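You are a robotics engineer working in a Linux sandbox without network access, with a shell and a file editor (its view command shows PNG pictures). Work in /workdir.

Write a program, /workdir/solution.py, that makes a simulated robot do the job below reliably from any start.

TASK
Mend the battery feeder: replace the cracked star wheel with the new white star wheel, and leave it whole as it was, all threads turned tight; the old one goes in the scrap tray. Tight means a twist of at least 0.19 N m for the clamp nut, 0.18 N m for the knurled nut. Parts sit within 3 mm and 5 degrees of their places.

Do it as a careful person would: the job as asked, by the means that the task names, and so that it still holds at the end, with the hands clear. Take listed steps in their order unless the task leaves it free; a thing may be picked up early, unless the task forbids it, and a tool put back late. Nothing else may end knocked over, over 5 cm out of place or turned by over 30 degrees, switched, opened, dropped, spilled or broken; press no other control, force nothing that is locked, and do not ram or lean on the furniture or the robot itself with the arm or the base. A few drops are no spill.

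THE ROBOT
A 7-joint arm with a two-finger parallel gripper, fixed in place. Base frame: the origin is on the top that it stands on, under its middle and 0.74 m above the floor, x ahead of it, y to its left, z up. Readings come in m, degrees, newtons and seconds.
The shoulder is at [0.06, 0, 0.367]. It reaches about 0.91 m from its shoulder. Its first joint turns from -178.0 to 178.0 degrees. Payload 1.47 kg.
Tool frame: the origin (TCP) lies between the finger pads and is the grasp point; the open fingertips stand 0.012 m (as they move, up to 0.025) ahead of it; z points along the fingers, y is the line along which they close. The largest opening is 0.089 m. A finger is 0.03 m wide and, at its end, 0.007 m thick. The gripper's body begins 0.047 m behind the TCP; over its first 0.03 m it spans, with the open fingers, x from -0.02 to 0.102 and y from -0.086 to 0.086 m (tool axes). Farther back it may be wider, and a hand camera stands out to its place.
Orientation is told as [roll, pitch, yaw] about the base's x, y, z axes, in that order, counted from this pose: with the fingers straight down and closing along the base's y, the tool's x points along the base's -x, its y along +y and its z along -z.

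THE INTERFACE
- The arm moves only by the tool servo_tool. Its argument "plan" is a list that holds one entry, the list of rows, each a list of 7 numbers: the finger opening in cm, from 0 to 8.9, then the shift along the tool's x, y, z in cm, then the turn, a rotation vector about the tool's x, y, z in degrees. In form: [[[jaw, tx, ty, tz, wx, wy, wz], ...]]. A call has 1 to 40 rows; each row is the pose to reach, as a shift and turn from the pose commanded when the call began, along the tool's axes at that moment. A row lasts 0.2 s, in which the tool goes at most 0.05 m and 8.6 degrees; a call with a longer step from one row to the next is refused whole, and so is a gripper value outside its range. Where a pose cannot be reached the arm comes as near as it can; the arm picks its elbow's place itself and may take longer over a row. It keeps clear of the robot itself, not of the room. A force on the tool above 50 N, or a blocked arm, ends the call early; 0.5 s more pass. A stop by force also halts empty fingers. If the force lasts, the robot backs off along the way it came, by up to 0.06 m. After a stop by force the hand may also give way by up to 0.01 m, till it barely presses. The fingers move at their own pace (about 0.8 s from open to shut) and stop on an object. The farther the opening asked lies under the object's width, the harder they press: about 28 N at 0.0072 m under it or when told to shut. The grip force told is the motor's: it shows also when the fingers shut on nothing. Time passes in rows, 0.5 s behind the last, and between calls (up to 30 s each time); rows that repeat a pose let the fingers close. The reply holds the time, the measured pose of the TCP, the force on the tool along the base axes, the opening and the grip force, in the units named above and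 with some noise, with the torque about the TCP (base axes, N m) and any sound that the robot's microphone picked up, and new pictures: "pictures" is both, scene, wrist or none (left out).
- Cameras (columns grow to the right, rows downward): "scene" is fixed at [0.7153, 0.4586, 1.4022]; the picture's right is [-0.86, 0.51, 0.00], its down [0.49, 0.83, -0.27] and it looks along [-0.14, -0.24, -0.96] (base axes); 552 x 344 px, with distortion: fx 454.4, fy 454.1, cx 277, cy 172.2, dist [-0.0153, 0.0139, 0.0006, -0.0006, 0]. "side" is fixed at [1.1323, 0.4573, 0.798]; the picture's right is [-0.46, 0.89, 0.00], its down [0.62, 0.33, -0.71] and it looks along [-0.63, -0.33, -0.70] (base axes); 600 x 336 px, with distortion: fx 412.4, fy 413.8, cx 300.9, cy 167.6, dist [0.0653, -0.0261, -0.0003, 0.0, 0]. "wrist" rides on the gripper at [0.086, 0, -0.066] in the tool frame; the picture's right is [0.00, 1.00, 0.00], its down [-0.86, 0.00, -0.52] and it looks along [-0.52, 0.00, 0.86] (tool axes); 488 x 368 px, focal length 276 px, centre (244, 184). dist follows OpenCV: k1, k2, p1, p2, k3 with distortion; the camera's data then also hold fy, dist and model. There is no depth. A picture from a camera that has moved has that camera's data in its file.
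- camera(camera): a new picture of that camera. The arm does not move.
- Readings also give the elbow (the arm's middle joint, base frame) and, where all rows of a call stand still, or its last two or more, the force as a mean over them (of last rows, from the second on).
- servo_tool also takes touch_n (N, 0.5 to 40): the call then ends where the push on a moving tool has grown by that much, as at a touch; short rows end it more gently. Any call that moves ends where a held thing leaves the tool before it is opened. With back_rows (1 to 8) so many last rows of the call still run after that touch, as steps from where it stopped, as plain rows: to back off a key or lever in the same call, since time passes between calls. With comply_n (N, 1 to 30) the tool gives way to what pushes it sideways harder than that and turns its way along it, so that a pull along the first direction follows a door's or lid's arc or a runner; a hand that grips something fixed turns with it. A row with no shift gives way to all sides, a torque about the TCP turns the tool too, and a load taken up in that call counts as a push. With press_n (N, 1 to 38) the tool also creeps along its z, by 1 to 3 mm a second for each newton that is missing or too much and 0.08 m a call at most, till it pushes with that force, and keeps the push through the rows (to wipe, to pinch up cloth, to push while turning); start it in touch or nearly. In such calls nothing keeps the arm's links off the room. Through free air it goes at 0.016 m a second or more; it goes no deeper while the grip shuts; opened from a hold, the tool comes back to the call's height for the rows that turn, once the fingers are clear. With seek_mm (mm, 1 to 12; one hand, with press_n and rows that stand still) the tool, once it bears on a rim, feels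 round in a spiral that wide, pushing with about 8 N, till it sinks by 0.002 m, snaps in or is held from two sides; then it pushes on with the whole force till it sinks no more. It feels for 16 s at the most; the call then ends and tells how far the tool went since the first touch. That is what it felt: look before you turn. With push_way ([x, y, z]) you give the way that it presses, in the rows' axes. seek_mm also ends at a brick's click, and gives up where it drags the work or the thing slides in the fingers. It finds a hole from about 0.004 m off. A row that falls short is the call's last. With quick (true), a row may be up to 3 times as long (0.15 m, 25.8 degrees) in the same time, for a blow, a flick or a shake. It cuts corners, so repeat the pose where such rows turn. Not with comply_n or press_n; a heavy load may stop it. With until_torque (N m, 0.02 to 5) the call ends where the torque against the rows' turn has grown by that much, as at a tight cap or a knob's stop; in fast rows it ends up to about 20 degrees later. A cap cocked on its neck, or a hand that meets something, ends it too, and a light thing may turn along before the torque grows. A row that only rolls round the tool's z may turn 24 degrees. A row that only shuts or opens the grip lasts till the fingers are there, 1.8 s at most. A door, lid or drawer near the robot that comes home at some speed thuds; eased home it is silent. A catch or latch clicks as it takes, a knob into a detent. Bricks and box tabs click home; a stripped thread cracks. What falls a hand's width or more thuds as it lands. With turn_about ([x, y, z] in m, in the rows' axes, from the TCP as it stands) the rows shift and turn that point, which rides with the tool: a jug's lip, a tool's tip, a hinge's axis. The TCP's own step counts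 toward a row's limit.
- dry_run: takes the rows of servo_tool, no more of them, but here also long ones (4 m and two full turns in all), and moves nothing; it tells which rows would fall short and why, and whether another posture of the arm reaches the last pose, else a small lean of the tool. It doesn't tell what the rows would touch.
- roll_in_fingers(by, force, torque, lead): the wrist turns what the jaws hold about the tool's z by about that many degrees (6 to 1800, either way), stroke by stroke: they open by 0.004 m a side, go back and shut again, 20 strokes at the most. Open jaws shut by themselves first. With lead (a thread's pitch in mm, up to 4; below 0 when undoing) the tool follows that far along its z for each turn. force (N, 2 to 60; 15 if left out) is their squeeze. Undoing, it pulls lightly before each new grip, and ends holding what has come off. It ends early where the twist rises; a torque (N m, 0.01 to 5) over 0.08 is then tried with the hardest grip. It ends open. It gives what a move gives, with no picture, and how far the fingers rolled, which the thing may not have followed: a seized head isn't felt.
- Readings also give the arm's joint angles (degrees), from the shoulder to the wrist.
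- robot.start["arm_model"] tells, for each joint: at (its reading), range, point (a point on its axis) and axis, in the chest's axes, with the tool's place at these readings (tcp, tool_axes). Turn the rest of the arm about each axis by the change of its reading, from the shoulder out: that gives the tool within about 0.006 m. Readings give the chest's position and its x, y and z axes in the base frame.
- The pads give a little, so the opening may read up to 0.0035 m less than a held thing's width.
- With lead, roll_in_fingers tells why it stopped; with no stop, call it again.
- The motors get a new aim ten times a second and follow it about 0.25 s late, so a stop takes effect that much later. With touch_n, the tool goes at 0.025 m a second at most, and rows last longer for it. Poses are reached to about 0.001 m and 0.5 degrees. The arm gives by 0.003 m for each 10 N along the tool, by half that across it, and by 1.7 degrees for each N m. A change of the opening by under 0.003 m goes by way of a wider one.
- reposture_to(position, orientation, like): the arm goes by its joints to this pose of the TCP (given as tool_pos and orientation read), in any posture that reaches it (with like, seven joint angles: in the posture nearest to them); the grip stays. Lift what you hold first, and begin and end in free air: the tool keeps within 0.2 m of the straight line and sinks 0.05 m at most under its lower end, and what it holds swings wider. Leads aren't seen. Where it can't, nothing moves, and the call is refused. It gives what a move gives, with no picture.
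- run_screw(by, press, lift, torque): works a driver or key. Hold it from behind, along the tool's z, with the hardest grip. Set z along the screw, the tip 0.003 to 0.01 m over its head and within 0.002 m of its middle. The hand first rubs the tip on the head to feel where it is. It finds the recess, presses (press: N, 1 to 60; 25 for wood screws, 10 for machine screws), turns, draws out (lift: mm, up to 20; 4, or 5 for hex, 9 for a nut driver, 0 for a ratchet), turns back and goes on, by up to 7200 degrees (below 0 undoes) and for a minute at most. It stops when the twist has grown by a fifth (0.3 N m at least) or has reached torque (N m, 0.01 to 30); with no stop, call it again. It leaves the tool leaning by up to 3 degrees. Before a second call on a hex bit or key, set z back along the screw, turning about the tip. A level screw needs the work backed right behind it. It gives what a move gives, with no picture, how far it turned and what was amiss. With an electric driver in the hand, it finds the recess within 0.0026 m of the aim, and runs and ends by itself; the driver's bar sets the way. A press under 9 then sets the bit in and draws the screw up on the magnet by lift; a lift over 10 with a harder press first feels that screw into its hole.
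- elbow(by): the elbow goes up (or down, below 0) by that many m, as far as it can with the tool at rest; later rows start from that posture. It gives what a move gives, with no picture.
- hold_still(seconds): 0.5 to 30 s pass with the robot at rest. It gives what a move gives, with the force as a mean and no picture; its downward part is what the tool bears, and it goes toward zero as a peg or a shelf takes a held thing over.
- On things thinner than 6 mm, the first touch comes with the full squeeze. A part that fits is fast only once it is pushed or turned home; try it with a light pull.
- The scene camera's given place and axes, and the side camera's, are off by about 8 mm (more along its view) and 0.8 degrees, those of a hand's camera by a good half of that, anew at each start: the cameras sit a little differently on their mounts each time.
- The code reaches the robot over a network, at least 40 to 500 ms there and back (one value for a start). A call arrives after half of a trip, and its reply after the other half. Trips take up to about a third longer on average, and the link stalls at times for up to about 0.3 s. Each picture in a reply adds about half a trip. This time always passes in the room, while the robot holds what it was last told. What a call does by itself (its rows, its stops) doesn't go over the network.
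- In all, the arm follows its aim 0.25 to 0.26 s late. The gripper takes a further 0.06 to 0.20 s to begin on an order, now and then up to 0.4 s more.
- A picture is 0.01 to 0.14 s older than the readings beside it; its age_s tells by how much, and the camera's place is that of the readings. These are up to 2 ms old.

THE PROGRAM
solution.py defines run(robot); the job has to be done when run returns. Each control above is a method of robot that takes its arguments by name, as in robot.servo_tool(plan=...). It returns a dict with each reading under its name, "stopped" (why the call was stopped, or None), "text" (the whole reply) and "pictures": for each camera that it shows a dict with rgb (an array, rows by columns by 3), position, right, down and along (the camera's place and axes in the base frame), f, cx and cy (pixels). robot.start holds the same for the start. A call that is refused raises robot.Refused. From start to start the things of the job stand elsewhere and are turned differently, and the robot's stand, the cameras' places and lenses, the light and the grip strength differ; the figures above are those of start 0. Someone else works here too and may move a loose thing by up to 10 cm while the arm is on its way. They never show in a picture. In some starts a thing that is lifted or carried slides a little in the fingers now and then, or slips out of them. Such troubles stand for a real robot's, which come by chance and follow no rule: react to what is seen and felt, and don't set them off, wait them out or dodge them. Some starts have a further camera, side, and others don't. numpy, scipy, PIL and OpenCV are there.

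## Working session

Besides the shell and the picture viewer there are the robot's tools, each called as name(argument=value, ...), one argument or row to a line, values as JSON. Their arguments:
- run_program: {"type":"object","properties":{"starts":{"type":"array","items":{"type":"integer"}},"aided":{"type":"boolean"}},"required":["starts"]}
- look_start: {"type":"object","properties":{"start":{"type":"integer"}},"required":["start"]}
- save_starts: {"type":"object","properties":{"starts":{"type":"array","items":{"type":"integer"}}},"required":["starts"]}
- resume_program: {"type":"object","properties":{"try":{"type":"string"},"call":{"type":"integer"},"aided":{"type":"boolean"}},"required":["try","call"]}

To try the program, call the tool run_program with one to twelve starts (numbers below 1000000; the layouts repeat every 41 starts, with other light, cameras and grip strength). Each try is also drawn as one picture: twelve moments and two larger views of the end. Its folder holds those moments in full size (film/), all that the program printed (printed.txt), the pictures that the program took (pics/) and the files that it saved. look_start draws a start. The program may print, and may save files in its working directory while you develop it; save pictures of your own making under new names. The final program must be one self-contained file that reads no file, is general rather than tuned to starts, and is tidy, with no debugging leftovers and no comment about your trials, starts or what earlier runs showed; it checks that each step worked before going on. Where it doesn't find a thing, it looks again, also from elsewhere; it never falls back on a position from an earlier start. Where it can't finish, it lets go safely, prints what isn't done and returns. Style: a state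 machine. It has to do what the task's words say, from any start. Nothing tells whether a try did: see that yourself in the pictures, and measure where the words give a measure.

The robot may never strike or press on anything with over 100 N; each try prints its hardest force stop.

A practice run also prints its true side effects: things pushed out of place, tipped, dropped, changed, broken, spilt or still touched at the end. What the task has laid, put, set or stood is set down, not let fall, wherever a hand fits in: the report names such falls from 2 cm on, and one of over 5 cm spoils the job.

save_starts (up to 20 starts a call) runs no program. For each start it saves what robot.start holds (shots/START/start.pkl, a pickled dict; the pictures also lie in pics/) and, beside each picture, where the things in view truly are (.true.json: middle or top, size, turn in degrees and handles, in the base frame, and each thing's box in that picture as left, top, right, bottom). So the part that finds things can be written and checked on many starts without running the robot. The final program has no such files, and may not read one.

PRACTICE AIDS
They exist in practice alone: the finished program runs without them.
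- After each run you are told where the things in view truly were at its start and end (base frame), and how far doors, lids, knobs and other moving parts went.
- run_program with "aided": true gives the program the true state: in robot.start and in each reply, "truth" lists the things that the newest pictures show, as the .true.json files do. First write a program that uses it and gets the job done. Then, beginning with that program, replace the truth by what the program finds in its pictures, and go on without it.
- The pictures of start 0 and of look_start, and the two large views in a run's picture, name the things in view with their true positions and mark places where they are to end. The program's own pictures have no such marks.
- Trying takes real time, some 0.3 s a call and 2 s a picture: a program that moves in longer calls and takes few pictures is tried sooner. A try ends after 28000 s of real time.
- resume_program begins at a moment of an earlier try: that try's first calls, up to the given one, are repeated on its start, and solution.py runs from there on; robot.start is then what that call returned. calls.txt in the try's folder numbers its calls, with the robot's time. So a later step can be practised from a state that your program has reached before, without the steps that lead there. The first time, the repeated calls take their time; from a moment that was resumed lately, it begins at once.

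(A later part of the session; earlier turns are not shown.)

```bash
cd /workdir && ls && wc -l dev/src/*.py && cat dev/build.sh && cat dev/mkdrop.py && cat dev/src/x_drop.py && cat dev/src/z_debug.py
```

```text
dev
pics
runs
shots
solution.py
start0
v
  168 dev/src/a_geometry.py
  207 dev/src/b_parts.py
  300 dev/src/c_vision.py
   94 dev/src/d_arm.py
  305 dev/src/e_bench.py
  742 dev/src/f_job.py
   31 dev/src/t_posture.py
   20 dev/src/t_survey.py
   66 dev/src/x_drop.py
   93 dev/src/z_debug.py
 2026 total
cd /workdir; cat dev/src/[a-g]_*.py dev/src/z_debug.py > solution.py; python3 -m pyflakes solution.py 2>/dev/null; python3 -c "import ast;ast.parse(open('solution.py').read())"
# usage: mkdrop.py most stop seed start:part,part:target ...
import sys,pickle,os,numpy as np
N={'rn':'right knurled nut','ln':'left knurled nut','bar':'guard bar','knob':'clamp nut','disc':'clamp disc','blue':'blue star wheel','sp':'spacer','cr':'cracked star wheel','wh':'white star wheel'}
plan={}
for a in sys.argv[4:]:
    s,p,t=a.split(':')
    key=None if s=='*' else tuple(np.round(pickle.load(open(f'/workdir/shots/{s}/start.pkl','rb'))['tool_pos'],3).tolist())
    assert key not in plan,a
    plan[key]=('all' if p=='all' else [N[q] for q in p.split(',')],t)
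os.system('sh /workdir/dev/build.sh')
open('/workdir/solution.py','a').write(f'\nDROP_PLAN={plan!r}\nDROP_MOST={sys.argv[1]}\nDROP_STOP={sys.argv[2]}\nDROP_SEED={sys.argv[3]}\n'+open('/workdir/dev/src/x_drop.py').read())


# ---- practice: let a part fall in mid-carry
_travel = Job.travel; _swing = Arm.swing; _D = dict(n=0, job=None, rng=None, end=False)
_PLAN = DROP_PLAN
def _tr(self, goal, opening=None):
    if _D['rng'] is None:
        seed = int(abs(self.robot.start['tool_pos'][0] * 1e4 + self.robot.start['tool_pos'][1] * 1e6)); _D['rng'] = np.random.default_rng(seed + DROP_SEED)
        key = tuple(np.round(self.robot.start['tool_pos'], 3).tolist())
        _D['part'], _D['target'] = _PLAN.get(key, _PLAN.get(None)); _D['done'] = set()
    _D['job'] = self if (self.in_hand is not None and (_D['part'] == 'all' or self.part.name in _D['part']) and self.target in _D['target']
                         and _D['n'] < DROP_MOST and (self.part, self.target == 'seat') not in _D['done']) else None
    return _travel(self, goal, opening)
def _sw(self, goal, like=None, halvings=2):
    job = _D['job']
    if job is None: return _swing(self, goal, like, halvings)
    _D['job'] = None; _D['n'] += 1; _D['done'].add((job.part, job.target == 'seat'))
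    a, b = self.tool[:3, 3], goal[:3, 3]; n = np.linalg.norm(b - a)
    share = _D['rng'].uniform(0.0, 0.85)
    mid = self.joints + share * (posture(goal) - self.joints)
    _swing(self, arm_frames(mid)[1], mid)
    way = inverse(self.tool)[:3, :3] @ (b - a) / n * _D['rng'].uniform(0, 0.02)
    rows = [[0, *(100 * way), 0, 0, 0]] + [[100 * job.part.opening, *(100 * way * i), 0, 0, 0] for i in (2, 3, 4)]
    rows += [rows[-1]] * 5
    self.reading = self.robot.servo_tool(plan=[np.array(rows, float).tolist()]); self.rest(10)
    _t('DROPPED', job.part.name, 'at', _fmt(inverse(job.bench.feeder) @ self.tool))
    print('dropped', job.part.name)
Job.travel = _tr; Arm.swing = _sw
_search = Job.search
def _truth(job):
    seen = {}
    for name in job.robot.start['pictures']:
        for t in job.robot.camera(camera=name).get('truth', []):
            if 'centre' in t: seen[t['name'], tuple(t['centre'])] = t
    return seen
def _se(self):
    if DROP_STOP == 2 and _D['n']:       # collect views only
        part = next(iter(self.lost)); bench = self.bench; last = bench.places.pop(part)[:2, 3]
        far = []; seen = {}
        for tool in self.vantages(last)[:3]:
            self.travel(tool, WIDEST); self.arm.look(); far.append(_N[0])
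            seen.update({(t['name'], tuple(t['centre'])): t for t in self.arm.reading['truth'] if 'centre' in t})
        seen.update(_truth(self))
        name = {'spacer': 'spacer ring'}.get(part.name, part.name if part in (CRACKED, DISC, KNOB, BAR) else ' '.join(part.name.split()[1:]))
        same = [p for q, p in bench.places.items() if q.shape is part.shape]
        new = [t for t in seen.values() if t['name'] == name and all(np.linalg.norm(apply(p, (0, 0, 0.01)) - t['centre']) > 0.012 for p in same)]
        if new and new[0]['centre'][2] > -0.01:
            t = new[0]; close = []
            centre = np.array(t['centre'][:2]) + _D['rng'].normal(0, 0.006, 2)
            for tool in self.vantages(centre, 0.7 * part.radius + np.array([0.1, 0.16, 0.22]))[:3]:
                self.travel(tool, WIDEST); self.arm.look(); close.append(_N[0])
            with open('samples.pkl', 'ab') as f: _pickle.dump(dict(part=part.name, truth=t, far=far, close=close, last=last, centre=centre), f)
            bench.places[part] = upright(*t['centre'][:2], max(0, t['centre'][2] - 0.01), t['yaw'])
        self.lost.clear(); self.attempts.clear()
        return State.DONE if self.part is CRACKED else State.CHOOSE
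    try: r = _search(self); _t('  TRUTH', [(t['centre'], t.get('tilt')) for t in self.arm.reading.get('truth', []) if 'centre' in t and gap(pose(t['centre']), self.bench.places[self.part]) < 0.03])
    except Trouble:
        if DROP_STOP: return State.DONE
        raise
    return r
Job.search = _se
_choose = Job.choose
def _ch(self):
    if DROP_STOP == 1 and self.scrapped and not self.lost: return State.DONE
    return _choose(self)
Job.choose = _ch


# ---- development recorder
import pickle as _pickle, traceback as _tb, builtins as _b
_T = open('trace.txt', 'w')
_N = [0, 0.0]; _S = ['']; _TW = []
def _t(*a):
    _b.print(f'[{_N[0]} {_N[1]:.0f}s]', *a, file=_T); _T.flush()
def print(*a):
    _t('PRINT', *a)
    if 'dropped' not in a[0] and ('left the fingers' not in a[0] or 'DROP_MOST' not in globals()): _b.print(f'[{_N[0]}]', a[0][:110])
def _fmt(P):
    return None if P is None else f"{np.round(P[:3,3]*1000,1).tolist()} y{yaw_of(P):.1f} l{lean_of(P):.1f}"
class _Recorder:
    def __init__(s, robot):
        s._r = robot; s.start = robot.start; s.Refused = robot.Refused; s._f = open('log.pkl', 'wb'); s._put('start', {}, robot.start)
    def _put(s, name, kw, r):
        r = dict(r); _N[1] = r.get('time', _N[1])
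        r['pictures'] = {k: {**p, 'rgb': cv2.imencode('.png', np.asarray(p['rgb']))[1]} for k, p in (r.get('pictures') or {}).items()}
        _pickle.dump((name, kw, r), s._f); s._f.flush()
        if _S[0] == 'tighten': _TW.append(r['wrist_torque'][2])
        if 'sound' in r.get('text', '') or 'thud' in r.get('text', ''): _t('  sound:', [l for l in r['text'].split('\n') if 'sound' in l or 'thud' in l])
        if r.get('stopped') and 'changed by as much' not in r['stopped']: _t('  stop:', r['stopped'][:60], r['tool_pos'], r['contact_force'], r['wrist_torque'][2])
    def __getattr__(s, name):
        f = getattr(s._r, name)
        def call(**kw):
            r = f(**kw); _N[0] += 1; s._put(name, kw, r); return r
        return call
def _wrap(cls, name, show):
    f = getattr(cls, name)
    def g(self, *a, **k):
        r = f(self, *a, **k); _t('  ' + name, show(self, a, r)); return r
    setattr(cls, name, g)
_last = [0]
_fit = fit
def fit(*a, **k):
    r = _fit(*a, **k); _last[0] = max(_last[0], r[1]); return r
def _sup():
    s = _last[0]; _last[0] = 0; return f'sup {s:.2f}'
_wrap(Bench, 'spot', lambda s, a, r: f"{a[1].name} {_fmt(r)} {_sup()}")
_wrap(Bench, 'locate', lambda s, a, r: f"{a[1].name} near {np.round(a[2]*1000).tolist()} {_fmt(r)} feeder frame {_fmt(None if r is None else inverse(s.feeder) @ r)} {_sup()}")
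_wrap(Job, 'plan_turn', lambda s, a, r: _fmt(r))
_wrap(Bench, 'seated', lambda s, a, r: f"{a[1].name} {_fmt(None if r is None else inverse(s.feeder @ a[1].seat) @ r)} {_sup()}")
_wrap(Bench, 'held', lambda s, a, r: f"{a[1].name} {_fmt(None if r is None else inverse(a[2]) @ r)} in hand {_fmt(r)} {_sup()}")
_wrap(Bench, 'feeder_in', lambda s, a, r: f"{_fmt(inverse(s.feeder) @ r)} {_sup()}")
_wrap(Job, 'feel_down', lambda s, a, r: f"foot {s.foot()*1000:.1f} aim {a[0]*1000:.1f} F {s.arm.reading['contact_force']}")
_wrap(Job, 'resists_pull', lambda s, a, r: f"{r}")
def _state(name):
    f = getattr(Job, name)
    def g(self):
        if _TW: _t('  twists', _TW, 'grip', self.arm.reading['finger_force']); _TW.clear()
        _S[0] = name
        if name != 'choose': _t(name.upper(), self.part.name if self.part else '', getattr(self, 'target', ''))
        try: _snapshot(self, name)
        except Exception as e: _t('snapshot failed', e)
        return f(self)
    setattr(Job, name, g)
for _s in State:
    if _s is not State.DONE: _state(_s.name.lower())
_run = run
def run(robot):
    try: _run(_Recorder(robot))
    except Exception:
        _t(_tb.format_exc()); raise

_THINGS = {t.name: t for t in TAKE_OFF + [WHITE, TRAY]}
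def _snapshot(job, name):
    import zlib
    nm = lambda t: None if t is None else t.name
    b = job.bench
    d = dict(state=name, call=_N[0], part=nm(job.part), target=job.target, in_hand=job.in_hand, stud=job.stud, lost=[t.name for t in job.lost],
             scrapped=job.scrapped, mount=job.arm.mount, jaw=job.arm.jaw)
    if b is not None:
        d.update(feeder=b.feeder, places={t.name: p for t, p in b.places.items()}, spots={t.name: p for t, p in b.spots.items()},
                 fitted=[t.name for t in b.fitted], tint=b.table_tint, maps=zlib.compress(_pickle.dumps((b.table, b.fixtures))))
    with open('states.pkl', 'ab') as f: _pickle.dump(d, f)


_give_up = Job.give_up
def _gu(self):
    for name in self.robot.start['pictures']: self.robot.camera(camera=name)
    return _give_up(self)
Job.give_up = _gu

def _restore(job, d):
    import zlib
    T = _THINGS
    B = Bench.__new__(Bench); B.feeder = d['feeder']; B.table_tint = d['tint']; B.local = level_grid((0, 0), B.HALF * B.CELL, B.CELL)
    B.places = {T[n]: p for n, p in d['places'].items()}; B.spots = {T[n]: p for n, p in d['spots'].items()}; B.fitted = {T[n] for n in d['fitted']}
    B.table, B.fixtures = _pickle.loads(zlib.decompress(d['maps']))
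    job.bench = B; job.part = T.get(d['part']); job.target = d['target']; job.in_hand = d['in_hand']; job.stud = d['stud']
    job.lost = {T[n] for n in d['lost']}; job.scrapped = d['scrapped']; job.arm.mount = d['mount']; job.arm.jaw = d['jaw']
    return State[d['state'].upper()]
```

```bash
cd /workdir && cat dev/src/f_job.py
```

```text
# ---------------------------------------------------------------- the job

class State(Enum):
    SURVEY = auto()
    CHOOSE = auto()
    SEARCH = auto()
    UNSCREW = auto()
    PICK_UP = auto()
    RETRIEVE = auto()
    PUT_DOWN = auto()
    LAY_DOWN = auto()
    FIT = auto()
    START_THREAD = auto()
    RUN_DOWN = auto()
    TIGHTEN = auto()
    INSPECT = auto()
    RECOVER = auto()
    GIVE_UP = auto()
    DONE = auto()


class Job:
    """One method for each state; each returns the next state or raises Trouble."""
    STROKE = 150        # the last joint swings this far either way while turning a nut
    TIGHT = (0.29, 0.26, 0.23)    # N m, aimed at grip by grip; all have a margin over what is asked
    TILTS = range(-30, 46, 15)    # of the tool, for turning a toppled part
    MOST_ATTEMPTS = 16    # grips and troubles with any one part

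    def __init__(self, robot):
        self.robot, self.arm = robot, Arm(robot)
        self.bench = None
        self.part = self.target = self.in_hand = None
        self.stud = None
        self.lost = set()
        self.scrapped = False
        self.attempts = Counter()

    def run(self):
        state = State.SURVEY
        while state is not State.DONE:
            try:
                state = getattr(self, state.name.lower())()
            except (Trouble, self.robot.Refused) as trouble:
                self.note_trouble(trouble)
                state = State.RECOVER
            if self.attempts[self.part] > self.MOST_ATTEMPTS and state is not State.DONE:
                state = State.GIVE_UP

    def note_trouble(self, trouble):
        print(f"Trouble: {trouble}.")
        self.attempts[self.part] += 1

    # ------------------------------------------------------------ moving

    def check(self):
        """Make sure that the last move ran to its end and that a held part is still there."""
        if self.in_hand is not None and not self.holding():
            raise Trouble(f"the {self.part.name} has left the fingers")
        if self.arm.stopped:
            raise Trouble(f"the arm was stopped: {self.arm.stopped}")

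    def holding(self):
        return abs(self.arm.width - self.part.span) < 5 * MM and self.arm.reading["finger_force"] > 5

    def go(self, goal, step=0.04):
        for _ in range(2):
            self.arm.move(goal, step)
            self.check()
            if np.linalg.norm(self.arm.tool[:3, 3] - goal[:3, 3]) < 5 * MM:
                return
        raise Trouble("the arm falls short")

    def rise(self, by, step=0.04):
        self.go(shifted(self.arm.tool, by * UP), step)

    def ease(self, by):
        """Shift the tool slowly, and stop if it catches on something."""
        self.arm.move(shifted(self.arm.tool, by), 0.005, touch_n=14)
        self.check()

    def load(self):
        """Points on the underside of the held part, in the tool's frame."""
        if self.in_hand is None:
            return np.zeros((0, 3))
        return apply(self.in_hand, self.part.hull)

    def headroom(self, goal, points):
        """How high both ends of a swing must be for the arm and for points on the tool to clear all."""
        path = self.arm.sweep(goal)
        levels = np.linspace(path[0][1][2, 3], path[-1][1][2, 3], len(path))
        riders = np.array([np.vstack([apply(forearm, FOREARM), apply(tool, points)]) - level * UP
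                           for (forearm, tool), level in zip(path, levels)])
        ceiling = self.bench.ceiling(riders) if self.bench else Bench.LEAFLET_TOP + 0.02
        return float(np.max(ceiling - riders[..., 2]))

    def travel(self, goal, opening=None):
        """Go up, across and down to a pose, clear of all that stands on the table."""
        arm = self.arm
        arm.raise_elbow()
        points = np.vstack([hand_points(max(arm.width, opening or 0)), self.load()])
        hover = goal
        for _ in range(3):
            height = self.headroom(hover, points)
            hover = shifted(goal, max(0.0, height - goal[2, 3]) * UP)
            if arm.tool[2, 3] < height - 4 * MM:
                self.rise(height - arm.tool[2, 3])
        arm.swing(hover)
        self.check()
        if opening is not None:
            arm.jaw = opening
        if np.linalg.norm(arm.tool[:3, 3] - goal[:3, 3]) > 3 * MM:
            self.go(goal, 0.025)

    def settle(self, goal):
        """Take out what is left of the arm's error at this pose."""
        for _ in range(3):
            error = inverse(self.arm.tool) @ goal
            if np.linalg.norm(error[:3, 3]) < 0.45 * MM and np.linalg.norm(turn_of(error)) < 0.5:
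                return
            self.arm.move(goal)
            self.check()

    def reach_down(self, goal):
        """Bring the open fingers down round a part, feeling for anything in the way."""
        self.go(shifted(goal, 0.026 * UP), 0.02)
        self.arm.move(shifted(goal, 0.004 * UP), 0.005, touch_n=6)
        self.check()
        self.settle(goal)

    def foot(self):
        """The height of the held part's foot."""
        return (self.arm.tool @ self.in_hand)[2, 3]

    def feel_down(self, z, force):
        """Lower the held part till it touches something or its foot is at z."""
        self.arm.move(shifted(self.arm.tool, (z - self.foot()) * UP), 0.003, touch_n=force)
        if not self.holding():
            self.check()

    def easiest(self, places, in_hand, maps, wrist=None):
        """Of these poses of the part, the one that suits the hand best, and its effort."""
        def effort(place):
            tool = place @ inverse(in_hand)
            turn = wrist_angle(tool) - (wrist_angle(self.arm.tool) if wrist is None else wrist)
            return self.bench.effort(tool, self.part.opening, maps) + abs(turn) / (400 if wrist is None else 10)
        return min(((place, effort(place)) for place in places), key=lambda option: option[1])

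    # ------------------------------------------------------------ gripping

    def take(self, place, tool):
        """Grip the part, which lies at this place, with the tool at that pose, and lift it clear."""
        part, arm, bench = self.part, self.arm, self.bench
        self.attempts[part] += 1
        self.reach_down(tool)
        arm.set_jaw(0.0)
        if not self.holding():
            raise Trouble(f"the fingers did not get the {part.name}")
        self.in_hand = inverse(arm.tool) @ place
        self.in_hand[1, 3] = 0.0
        del bench.places[part]
        bench.fitted.discard(part)
        self.lift_clear()

    def lift_clear(self):
        """Ease the held part off its stud, or off its place and out from under the robot's mounting plate."""
        if self.bench.on_stud(self.part, self.arm.tool @ self.in_hand):
            self.ease(max(self.part.stud_top + 4 * MM - self.foot(), 5 * MM) * UP)
            return
        self.ease(0.025 * UP)
        corners = STAND[0].outline
        offsets = apply(self.arm.tool, self.load())[:, :2] - corners.mean(0)
        beyond = np.abs(offsets) - np.ptp(corners, axis=0) / 2
        if beyond.max(1).min() < 3 * MM:
            axis = beyond.mean(0).argmax()
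            self.ease(np.eye(3)[axis] * np.copysign(6 * MM - beyond[:, axis].min(), offsets[:, axis].mean()))

    def let_go(self):
        self.bench.places[self.part] = self.arm.tool @ self.in_hand
        self.in_hand = None
        self.arm.set_jaw(self.part.opening)

    def look_at_held(self):
        """Measure how the part lies in the fingers. Returns the view, or None if it cannot tell."""
        view = self.arm.look()
        self.check()
        seen = self.bench.held(view, self.part, self.in_hand)
        if seen is None:
            return None
        self.in_hand = seen
        return view

    def destinations(self, kind):
        """The poses that the part may be given on its seat, in the tray or on the table."""
        part, bench = self.part, self.bench
        if kind == "seat":
            place, step = bench.feeder @ part.seat, 15 if part.pitch or not part.period else part.period
        elif kind == "tray":
            tray = bench.places[TRAY]
            reach = gap(tray, pose(SHOULDER))
            reach += np.clip(np.clip(reach, 0.235, 0.815) - reach, -0.01, 0.01)
            place, step = upright(*polar(reach, azimuth(tray[:3, 3])), TRAY_FLOOR), 15
        else:
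            if not bench.has_spot(part):
                bench.choose_spot(part)
            place, step = bench.spots[part], 180 if part is BAR else 15
        return [place @ upright(0, 0, 0, yaw) for yaw in range(0, 360, step)]

    def plan_grip(self):
        """The grip that serves both where the part is and where it goes."""
        part, bench = self.part, self.bench
        place, maps = bench.places[part], bench.maps(part)
        tilts = (8,) if part is BAR else (0, 12, -12, 22, -22, 32, 42)
        yaws = range(0, 360, 180 if part is BAR else 15)
        lifts = (0,) if part in bench.fitted or bench.on_table(place) else (0, 2, 4)
        for lift, self.target in product(lifts, dict.fromkeys((self.target, "table"))):
            places = self.destinations(self.target)
            best, least, there = None, np.inf, {}
            for tilt, yaw in product(tilts, yaws):
                if abs(tilt) / 12 > least or tilt and part.pitch and self.target == "seat":
                    continue
                grip, kind = shifted(part.grip(yaw, tilt), lift * MM * UP), (tilt, yaw % (360 // len(places)))
                effort = self.easiest([place], inverse(grip), maps)[1] + abs(tilt) / 12
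                if effort < least and kind not in there:
                    there[kind] = self.easiest(places, inverse(grip), maps)[1]
                if effort + there.get(kind, 0) < least:
                    best, least = grip, effort + there[kind]
            if best is not None:
                return best
        raise Trouble(f"the hand has no room to grip the {part.name}")

    def layings(self):
        """The poses of the tool in which it can lay a small part on its spot, each with its effort."""
        part, bench = self.part, self.bench
        point, maps = apply(self.destinations("table")[0], 0.018 * UP), bench.maps(part)
        tools = [part.pinch(point, yaw, tilt) for yaw in range(0, 360, 30) for tilt in self.TILTS]
        efforts = [bench.effort(tool, part.opening, maps) for tool in tools]
        return [(tool, effort) for tool, effort in zip(tools, efforts) if np.isfinite(effort)]

    def best_laying(self, layings, in_hand):
        """The one that leaves the part upright, or else on its rim with its top toward the robot."""
        fingers = np.vstack(finger_sections(self.part.span, 1))

        def cost(tool):
            place = tool @ in_hand
            fall = apply(place, self.part.hull)[:, 2].min() - apply(tool, fingers)[:, 2].min()
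            away = abs(wrap(bearing(-place[:3, 2]) - azimuth(place[:3, 3])))
            lean = lean_of(place)
            return max(0.0, fall / MM) + (lean / 6 if lean < 20 else 10 + abs(lean - 90) / 5 + away / 20)

        return min(((tool, effort + cost(tool)) for tool, effort in layings), key=SUPPORT, default=(None, np.inf))

    def plan_turn(self):
        """The tool's pose for gripping a toppled part so that it can be turned toward upright."""
        part, bench = self.part, self.bench
        place, maps, layings = bench.places[part], bench.maps(part), self.layings()
        axis, core = place[:3, 2], apply(place, (0, 0, part.middle[2] + part.shape[0].foot / 3))
        best, least = None, np.inf
        for yaw, tilt, slide in product(range(0, 360, 15), self.TILTS, range(-12, 13, 4)):
            tool = part.pinch(core, bearing(axis) + yaw, tilt, slide * MM)
            if abs(tool[:3, 1] @ axis) > 0.2:
                continue
            effort = bench.effort(shifted(tool, -2.5 * MM * UP), part.opening, maps) + abs(slide) / 8
            if effort < least:
                effort += self.best_laying(layings, inverse(tool) @ place)[1]
            if effort < least:
                best, least = tool, effort
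        if best is None:
            raise Trouble(f"the hand has no room to grip the {part.name}")
        return best

    # ------------------------------------------------------------ looking

    def rough_feeder(self):
        """The feeder's rough pose, from any camera; the arm moves aside if it hides the bar."""
        pictures = self.robot.start["pictures"]
        names = sorted(pictures, key=lambda name: name == "wrist")
        for swing in (None, 0, 50, -50, 90, -90):
            if swing is not None:
                self.travel(hand_at(*polar(0.42, swing), 0.42, 120))
                pictures = {name: self.robot.camera(camera=name)["pictures"][name] for name in names}
            for name in names:
                feeder = yellow_bar(View(pictures[name]))
                if feeder is not None:
                    return feeder
        raise Trouble("the feeder is not to be seen")

    def circle(self, centre, z, aside):
        """Views of a place from four sides; aside sets the hand off so that it shifts as it turns."""
        arm, views = self.arm, []
        across = upright(0, 0, 0, azimuth(centre))[:2, 1]
        for wrist in sorted((-135, -45, 45, 135), reverse=arm.joints[6] > 0):
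            x, y = centre - np.sign(wrist) * aside * across
            goal = hand_at(x, y, z, wrist)
            if aside:
                self.travel(goal, WIDEST)
            elif views:
                arm.roll(wrist - wrist_angle(arm.tool))
                self.check()
            else:
                self.go(goal)
            views.append(arm.look())
        return views

    def vantages(self, centre, heights=(0.24, 0.33), level=0.0):
        """Poses from which the hand camera overlooks a place, the handiest first."""
        maps, poses = self.bench.maps(), []
        for wrist, z in product((-150, -90, -30, 30, 90, 150), heights):
            place = centre + (0.45 * (z - level) - 0.05) * hand_at(*centre, z, wrist)[:2, 0] - SHOULDER[:2]
            reach = np.linalg.norm(place)
            tool = hand_at(*(SHOULDER[:2] + place * np.clip(reach, 0.3, 0.72 - 0.35 * z) / reach), z, wrist)
            sight = apply(inverse(tool), (*centre, level)) - (0.086, 0, -0.066)
            off = np.hypot(np.degrees(np.arctan2(-sight[0], sight[2])) - 25,
                           np.degrees(np.arctan2(sight[1], np.hypot(sight[0], sight[2]))))
            if self.bench.effort(tool, WIDEST, maps) < 2 and all(wrist != other[1] for other in poses):
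                poses.append((off + abs(wrist - wrist_angle(self.arm.tool)) / 15, wrist, tool))
        return [tool for _, _, tool in sorted(poses, key=lambda option: option[0])]

    def views_from(self, tools):
        for tool in tools:
            self.travel(tool, WIDEST)
            yield self.arm.look()

    def overviews(self, last):
        """Yield views of a place from three sides, then views of all the table, each with its centre."""
        areas = self.bench.to_base(np.array(list(product((0.25, 0, -0.25), (-0.08, 0.2)))))
< truncated lines 328-410 >
...ote(thing, place)
        bench.map_fixtures()
        for part in (BLUE, BAR, DISC, KNOB, SPACER, RIGHT_NUT, LEFT_NUT):
            bench.choose_spot(part)
        self.bench = bench
        return State.CHOOSE

    def choose(self):
        """Pick the next step from where the parts are. A part that has gone astray comes first."""
        bench = self.bench
        if self.lost:
            return State.SEARCH
        loose = [part for part in PUT_ON + [CRACKED] * (not self.scrapped) if part not in bench.fitted]
        astray = [part for part in loose if not bench.on_table(bench.places[part])]
        if astray:
            self.part = astray[0]
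        elif CRACKED in bench.fitted:
            self.part = next(part for part in TAKE_OFF if part in bench.fitted)
        elif loose:
            self.part = CRACKED if CRACKED in loose else loose[0]
        else:
            return State.INSPECT
        if self.part is CRACKED:
            self.find_tray()
            self.target = "tray"
        else:
            self.target = "table" if astray or CRACKED in bench.fitted else "seat"
        if self.part.pitch and bench.on_stud(self.part, bench.places[self.part]):
            return State.UNSCREW
        return State.RETRIEVE if astray else State.PICK_UP

    def search(self):
        thing = next(iter(self.lost))
        if thing is TRAY:
            self.find_tray()
        else:
            self.part = thing
            self.find(thing)
        self.lost.remove(thing)
        return State.CHOOSE

    def unscrew(self):
        """Turn a nut off its stud, stroke by stroke, till a light pull lifts it."""
        part, arm, bench = self.part, self.arm, self.bench
        rise = max(0.0, bench.places[part][2, 3] - part.seat[2, 3])
        z = (part.seat @ part.grip(0))[2, 3] + rise
        self.travel(hand_at(*(bench.feeder @ part.seat)[:2, 3], z + 0.05, self.STROKE), part.opening)
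        view = arm.look()
        if part in bench.fitted and bench.seated(view, part) is None:
            bench.fitted.remove(part)
            raise Trouble(f"the {part.name} does not show on its seat")
        place = shifted(bench.feeder_in(view) @ part.seat, rise * UP)
        self.reach_down(hand_at(*place[:2, 3], z, self.STROKE))
        in_hand = inverse(arm.tool) @ place
        in_hand[:2, 3] = 0.0
        swing = 2 * self.STROKE
        lead = part.pitch * swing / 360
        for stroke in range(1, 15):
            arm.jaw = 0.0
            arm.roll(-swing, -lead, wait=1)
            bench.fitted.discard(part)
            self.check()
            if abs(arm.width - part.span) > 4 * MM:
                raise Trouble(f"the fingers did not get the {part.name}")
            if rise + stroke * MM > 4.5 * MM and not self.resists_pull():
                self.in_hand = in_hand
                del bench.places[part]
                self.rise(0.012, 0.006)
                return State.PUT_DOWN
            self.swing_open(self.STROKE, z + np.clip(7 * MM - rise, 0, 0.9 * lead * stroke))
        raise Trouble(f"the {part.name} does not come off")

    def swing_open(self, wrist, z):
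        """Open the fingers round a nut and turn the last joint to this angle, ending at height z."""
        arm = self.arm
        arm.jaw = self.part.span + 10 * MM
        arm.roll(wrist - arm.joints[6], arm.tool[2, 3] - z, wait=1)
        self.check()

    def resists_pull(self, slack=0.0):
        """Pull lightly on the gripped nut; if its thread holds it, go back."""
        arm, pull = self.arm, 4.4 * MM
        arm.send([(0, 0, -pull - slack, 0, 0, 0)] * 4)
        holds = arm.reading.get("mean force", arm.reading["contact_force"])[2] < -3
        if holds:
            arm.send([(0, 0, pull, 0, 0, 0)])
        return holds

    def pick_up(self):
        """Look at the part from right above it, grip it and lift it clear."""
        part, arm, bench = self.part, self.arm, self.bench
        for _ in range(4):
            grip, before = self.plan_grip(), bench.places[part]
            self.travel(shifted(before @ grip, 0.06 * UP), part.opening)
            view = arm.look()
            if part in bench.fitted:
                place = bench.seated(view, part)
            else:
                place = bench.spot(view, part, before[:2, 3], 0.13, before[2, 3])
            if place is None:
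                bench.fitted.discard(part)
                raise Trouble(f"the {part.name} is not where it was")
            if part in bench.fitted:
                place = upright(*place[:2, 3], part.seat[2, 3], yaw_of(place))
            bench.note(part, place)
            place = bench.places[part]
            if part.pitch or not part.period:
                grip = upright(0, 0, 0, yaw_of(before) - yaw_of(place)) @ grip
            if gap(place, before) < 8 * MM and abs(wrap(hand_yaw(place @ grip) - hand_yaw(arm.tool))) < 8:
                break
        else:
            raise Trouble(f"the {part.name} does not stay put")
        if part not in bench.fitted:
            bench.spots[part] = place
        self.take(place, place @ grip)
        return State.FIT if self.target == "seat" else State.PUT_DOWN

    def retrieve(self):
        """Pick up a part that has fallen on something or has toppled."""
        part, place = self.part, self.bench.places[self.part]
        toppled = part.small and lean_of(place) > 35
        tool = self.plan_turn() if toppled else place @ self.plan_grip()
        self.travel(shifted(tool, 0.05 * UP), part.opening)
        self.take(place, tool)
        return State.LAY_DOWN if toppled else State.PUT_DOWN

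    def lay_down(self):
        """Lay down a small part that is held aslant, as near to upright as the hand can tilt."""
        tool, _ = self.best_laying(self.layings(), self.in_hand)
        if tool is None:
            self.bench.choose_spot(self.part)
            raise Trouble(f"the hand has no room to lay the {self.part.name} down")
        self.travel(shifted(tool, 0.025 * UP))
        self.feel_down(self.foot() - 0.045, 3.5)
        self.let_go()
        self.lost.add(self.part)
        self.rise(0.04, 0.008)
        return State.SEARCH

    def put_down(self):
        """Set the held part down, in the tray or at its spot on the table."""
        part, arm, bench = self.part, self.arm, self.bench
        place, effort = self.easiest(self.destinations(self.target), self.in_hand, bench.maps())
        if not np.isfinite(effort):
            if part.small and lean_of(self.in_hand) < 160:
                return State.LAY_DOWN
            self.target = "table"
            bench.choose_spot(part)
            raise Trouble(f"the hand has no room to set the {part.name} down")
        self.travel(shifted(place @ inverse(self.in_hand), 0.045 * UP))
        yaw = hand_yaw(arm.tool)
        measured = self.look_at_held() is not None
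        place = place @ upright(0, 0, 0, yaw - hand_yaw(place @ inverse(self.in_hand)))
        self.go(shifted(place @ inverse(self.in_hand), 0.038 * UP))
        self.feel_down(place[2, 3] - 6 * MM, 3.5)
        if not measured:
            self.feel_down(place[2, 3] - 6 * MM, 7)
        elif self.foot() > place[2, 3] + 5 * MM:
            self.rise(0.03, 0.01)
            bench.block(place, part.radius)
            self.target = "table"
            bench.choose_spot(part)
            raise Trouble(f"something is in the way of the {part.name}")
        self.let_go()
        bench.spots.pop(part, None)
        bench.places[part] = upright(*bench.places[part][:2, 3], place[2, 3], yaw_of(bench.places[part]))
        self.scrapped |= self.target == "tray"
        self.rise(0.06, 0.02)
        seen = bench.spot(arm.look(), part, place[:2, 3], 0.03, place[2, 3])
        if seen is None:
            raise Trouble(f"the {part.name} is not where it was set down")
        bench.note(part, seen)
        return State.CHOOSE

    def fit(self):
        """Line the held part up over its stud and lower it."""
        part, arm, bench = self.part, self.arm, self.bench
        places = self.destinations("seat")
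        seat, effort = self.easiest(places, self.in_hand, bench.maps(), -self.STROKE if part.pitch else None)
        lift = (part.stud_top - seat[2, 3]) * UP
        self.travel(shifted(seat @ inverse(self.in_hand), lift + 0.012 * UP))
        view = self.look_at_held()
        if view is None or not self.fit_to_use():
            self.target = "table"
            return State.PUT_DOWN
        seat = bench.feeder_in(view, [(part.shape, view.tool @ self.in_hand)]) @ inverse(bench.feeder) @ seat
        if part.pitch or not part.period:
            seat = seat @ upright(0, 0, 0, hand_yaw(arm.tool) - hand_yaw(seat @ inverse(self.in_hand)))
        home = seat @ inverse(self.in_hand)
        self.go(shifted(home, lift + 7 * MM * UP), 0.004)
        self.settle(shifted(home, lift + 3 * MM * UP))
        self.stud = seat[:2, 3]
        if part.pitch:
            self.feel_down(seat[2, 3], 4)
            return State.START_THREAD
        self.feel_down(seat[2, 3] - 4 * MM, 9)
        for _ in range(2):
            if self.foot() < seat[2, 3] + 1.5 * MM:
                break
            arm.rest(3, press_n=8, seek_mm=3, push_way=(-arm.tool[2, :3]).tolist())
            self.feel_down(seat[2, 3] - 4 * MM, 9)
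        if self.foot() > seat[2, 3] + 1.5 * MM:
            raise Trouble(f"the {part.name} does not go on")
        self.let_go()
        return self.confirm_seated()

    def fit_to_use(self):
        """Whether the held part lies well enough in the fingers to be fitted as it is."""
        lean = 180 - lean_of(self.in_hand)
        if self.part.pitch:
            return lean < 2.5 and np.linalg.norm(self.in_hand[:2, 3]) < 2.5 * MM
        return True

    def confirm_seated(self):
        part, bench = self.part, self.bench
        bench.places[part] = bench.feeder @ part.seat
        self.rise(0.06, 0.02)
        place = bench.seated(self.arm.look(), part)
        if place is None:
            place = self.examine(part, apply(bench.places[part], part.middle))
        if place is None or not bench.at_seat(part, place):
            raise Trouble(f"the {part.name} does not show on its seat")
        bench.fitted.add(part)
        bench.spots.pop(part, None)
        return State.CHOOSE

    def start_thread(self):
        """Give the nut its first turn under a light push, and try the thread by a pull."""
        part, arm = self.part, self.arm
        swing, press = 2 * self.STROKE, 2 * MM
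        arm.send([(0, 0, press, 0, 0, 0)])
        arm.roll(swing, part.pitch * swing / 360, rate=8.2, until_torque=0.12,
                 turn_about=self.in_hand[:3, 3].tolist())
        self.check()
        if not self.resists_pull(press):
            raise Trouble(f"the {part.name} has not caught its thread")
        self.let_go()
        self.settle(hand(*self.stud, arm.tool[2, 3], hand_yaw(arm.tool)))
        return State.RUN_DOWN

    def run_down(self):
        """Turn the nut on, stroke by stroke, till the twist rises."""
        part, arm = self.part, self.arm
        swing = 2 * self.STROKE
        lead = part.pitch * swing / 360
        z, lowest = arm.tool[2, 3], (part.seat @ part.grip(0))[2, 3]
        for _ in range(12):
            self.swing_open(-self.STROKE, max(z, lowest))
            arm.jaw = 0.0
            arm.roll(swing, lead, wait=1, until_torque=0.1)
            if abs(arm.width - part.span) > 4 * MM:
                raise Trouble(f"the fingers did not get the {part.name}")
            if arm.stopped:
                return State.TIGHTEN
            z -= 0.9 * lead
        raise Trouble(f"the {part.name} does not come down to its seat")

    def tighten(self):
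        """Turn on in small steps till the twist is high enough at two of them running."""
        part, arm = self.part, self.arm
        for enough in self.TIGHT:
            self.swing_open(-30, (part.seat @ part.grip(0))[2, 3] + 0.5 * MM)
            idle = arm.twist
            arm.set_jaw(0.0)
            idle = (idle + arm.twist) / 3
            twists = [0.0]
            while arm.joints[6] < 60:
                arm.roll(6 if twists[-1] < 0.07 else 3)
                self.check()
                twists.append(arm.twist - idle)
                if np.mean(twists[-2:]) > enough or twists[-1] > enough + 0.12:
                    arm.set_jaw(part.opening)
                    return self.confirm_seated()
            if np.mean(twists[-5:]) < 0.06 and max(twists) < 0.15:
                self.note_trouble(f"the {part.name} is not down yet")
                return State.RUN_DOWN
        raise Trouble(f"the {part.name} does not come tight")

    def inspect(self):
        """Make sure that the cracked wheel is still in the tray, and leave the hand clear."""
        bench = self.bench
        self.part = CRACKED
        self.find_tray()
        if bench.spot(self.arm.look(), CRACKED, bench.places[TRAY][:2, 3], 0.04, TRAY_FLOOR) is None:
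            self.find(CRACKED)
        if not self.scrapped:
            raise Trouble("the cracked star wheel is not in the tray")
        self.rise(max(0.0, 0.3 - self.arm.tool[2, 3]))
        print("The feeder is mended and the cracked star wheel is in the scrap tray.")
        return State.DONE

    def recover(self):
        """Get the hand clear and go on from what it holds."""
        arm, part, bench = self.arm, self.part, self.bench
        if bench is None:
            return State.SURVEY
        if self.in_hand is not None and self.holding():
            with suppress(Trouble):
                self.lift_clear()
                self.target = "table"
                return State.PUT_DOWN
        if self.in_hand is not None:
            self.let_go()
        elif part is not None:
            arm.set_jaw(part.opening)
        if part is not None and part not in bench.fitted:
            self.lost.add(part)
        if arm.tool[2, 3] < 0.22:
            self.rise(0.05, 0.01)
        return State.CHOOSE

    def give_up(self):
        """Set down whatever is held, clear the hand and tell what is left to do."""
        arm, bench = self.arm, self.bench
        if self.in_hand is not None and self.holding():
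            self.target = "table"
            with suppress(Trouble, self.robot.Refused):
                self.put_down()
        with suppress(Trouble, self.robot.Refused):
            if self.in_hand is not None:
                if self.holding():
                    self.feel_down(-6 * MM, 4)
                self.let_go()
            self.ease(0.06 * UP)
            self.rise(max(0.0, 0.25 - arm.tool[2, 3]))
        left = [] if self.scrapped else ["the cracked star wheel is not in the scrap tray"]
        left += [f"the {part.name} is not in place" for part in PUT_ON if bench and part not in bench.fitted]
        print(f"Not done: {'; '.join(left) or 'the last check'}.")
        return State.DONE


def run(robot):
    Job(robot).run()
```

```bash
cd /workdir && sed -n 322,415p dev/src/f_job.py
```

```text
            self.travel(tool, WIDEST)
            yield self.arm.look()

    def overviews(self, last):
        """Yield views of a place from three sides, then views of all the table, each with its centre."""
        areas = self.bench.to_base(np.array(list(product((0.25, 0, -0.25), (-0.08, 0.2)))))
        areas = sorted(areas, key=lambda centre: np.linalg.norm(centre - last))
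        for centre, looks in [(last, 3)] + [(centre, 2) for centre in areas]:
            for view in self.views_from(self.vantages(centre)[:looks]):
                yield view, centre

    def find_tray(self):
        bench = self.bench
        for view, centre in self.overviews(bench.places.get(TRAY, bench.feeder)[:2, 3]):
            place = bench.spot(view, TRAY, centre, 0.25)
            if place is not None:
                bench.note(TRAY, place)
                return
        raise Trouble("the scrap tray is not to be seen")

    def examine(self, part, point):
        """The part's pose if close views from three sides show it near this point, else None."""
        heights = point[2] + 0.7 * part.radius + np.array([0.09, 0.15, 0.21])
        views = list(self.views_from(self.vantages(point[:2], heights, point[2])[:3]))
        return self.bench.locate(views, part, point) if len(views) > 1 else None

    def leads(self, part):
        """Yield the points where a lost part may be, the likeliest first."""
        bench = self.bench
        last = bench.places[part] = upright(*bench.places.get(part, bench.feeder)[:2, 3])
        seat = bench.feeder @ part.seat
        if gap(last, seat) < 0.02:
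            yield apply(seat, part.middle)
        for count, (view, centre) in enumerate(self.overviews(last[:2, 3]), 1):
            yield from bench.suspects(view, part, centre)
            if count == 3:
                yield np.r_[last[:2, 3], 0.025]

    def find(self, part):
        """Look closely wherever the part may be, and record how it lies."""
        bench, tried = self.bench, []
        for point in self.leads(part):
            if any(np.linalg.norm(point - other) < part.radius + 5 * MM for other in tried):
                continue
            tried.append(point)
            place = self.examine(part, point)
            if place is None:
                continue
            if bench.at_seat(part, place) and not part.pitch:
                bench.fitted.add(part)
                place = bench.feeder @ part.seat
            elif bench.on_table(place):
                place = upright(*place[:2, 3], 0, yaw_of(place))
            bench.places[part] = place
            if part is CRACKED:
                self.scrapped &= bench.in_tray(place)
            return
        self.attempts[part] += self.MOST_ATTEMPTS // 2
        raise Trouble(f"the {part.name} is not to be seen")

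    # ------------------------------------------------------------ states

    def survey(self):
        """Find the feeder, calibrate the hand camera on it and map the table."""
        arm = self.arm
        rough = self.rough_feeder()
        high = self.circle(rough[:2, 3], 0.33, 0.07)
        sightings = [trace for trace in (sight_feeder(view, rough, 0.06) for view in high) if trace]
        if len(sightings) < 2:
            raise Trouble("the hand camera does not make the feeder out")
        arm.mount, feeder, _ = calibrate(sightings, rough)
        self.go(hand_at(*feeder[:2, 3], 0.33, wrist_angle(arm.tool)))
        views = high + self.circle(feeder[:2, 3], 0.2, 0.0)
        for view in views:
            view.set_mount(arm.mount)
        sightings = [trace for trace in (sight_feeder(view, feeder, 0) for view in views) if trace]
        arm.mount, feeder, miss = calibrate(sightings, feeder)
        if len(sightings) < 6 or miss > 0.7:
            raise Trouble("the views of the feeder do not agree")
        for view in views:
            view.set_mount(arm.mount)
        bench = Bench(feeder, high)
        for thing in (TRAY, WHITE):
            seen = (bench.spot(view, thing, feeder[:2, 3], 0.45) for view in high)
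            place = next((place for place in seen if place is not None), None)
            if place is None:
                self.lost.add(thing)
            else:
                bench.note(thing, place)
        bench.map_fixtures()
        for part in (BLUE, BAR, DISC, KNOB, SPACER, RIGHT_NUT, LEFT_NUT):
            bench.choose_spot(part)
        self.bench = bench
        return State.CHOOSE
```

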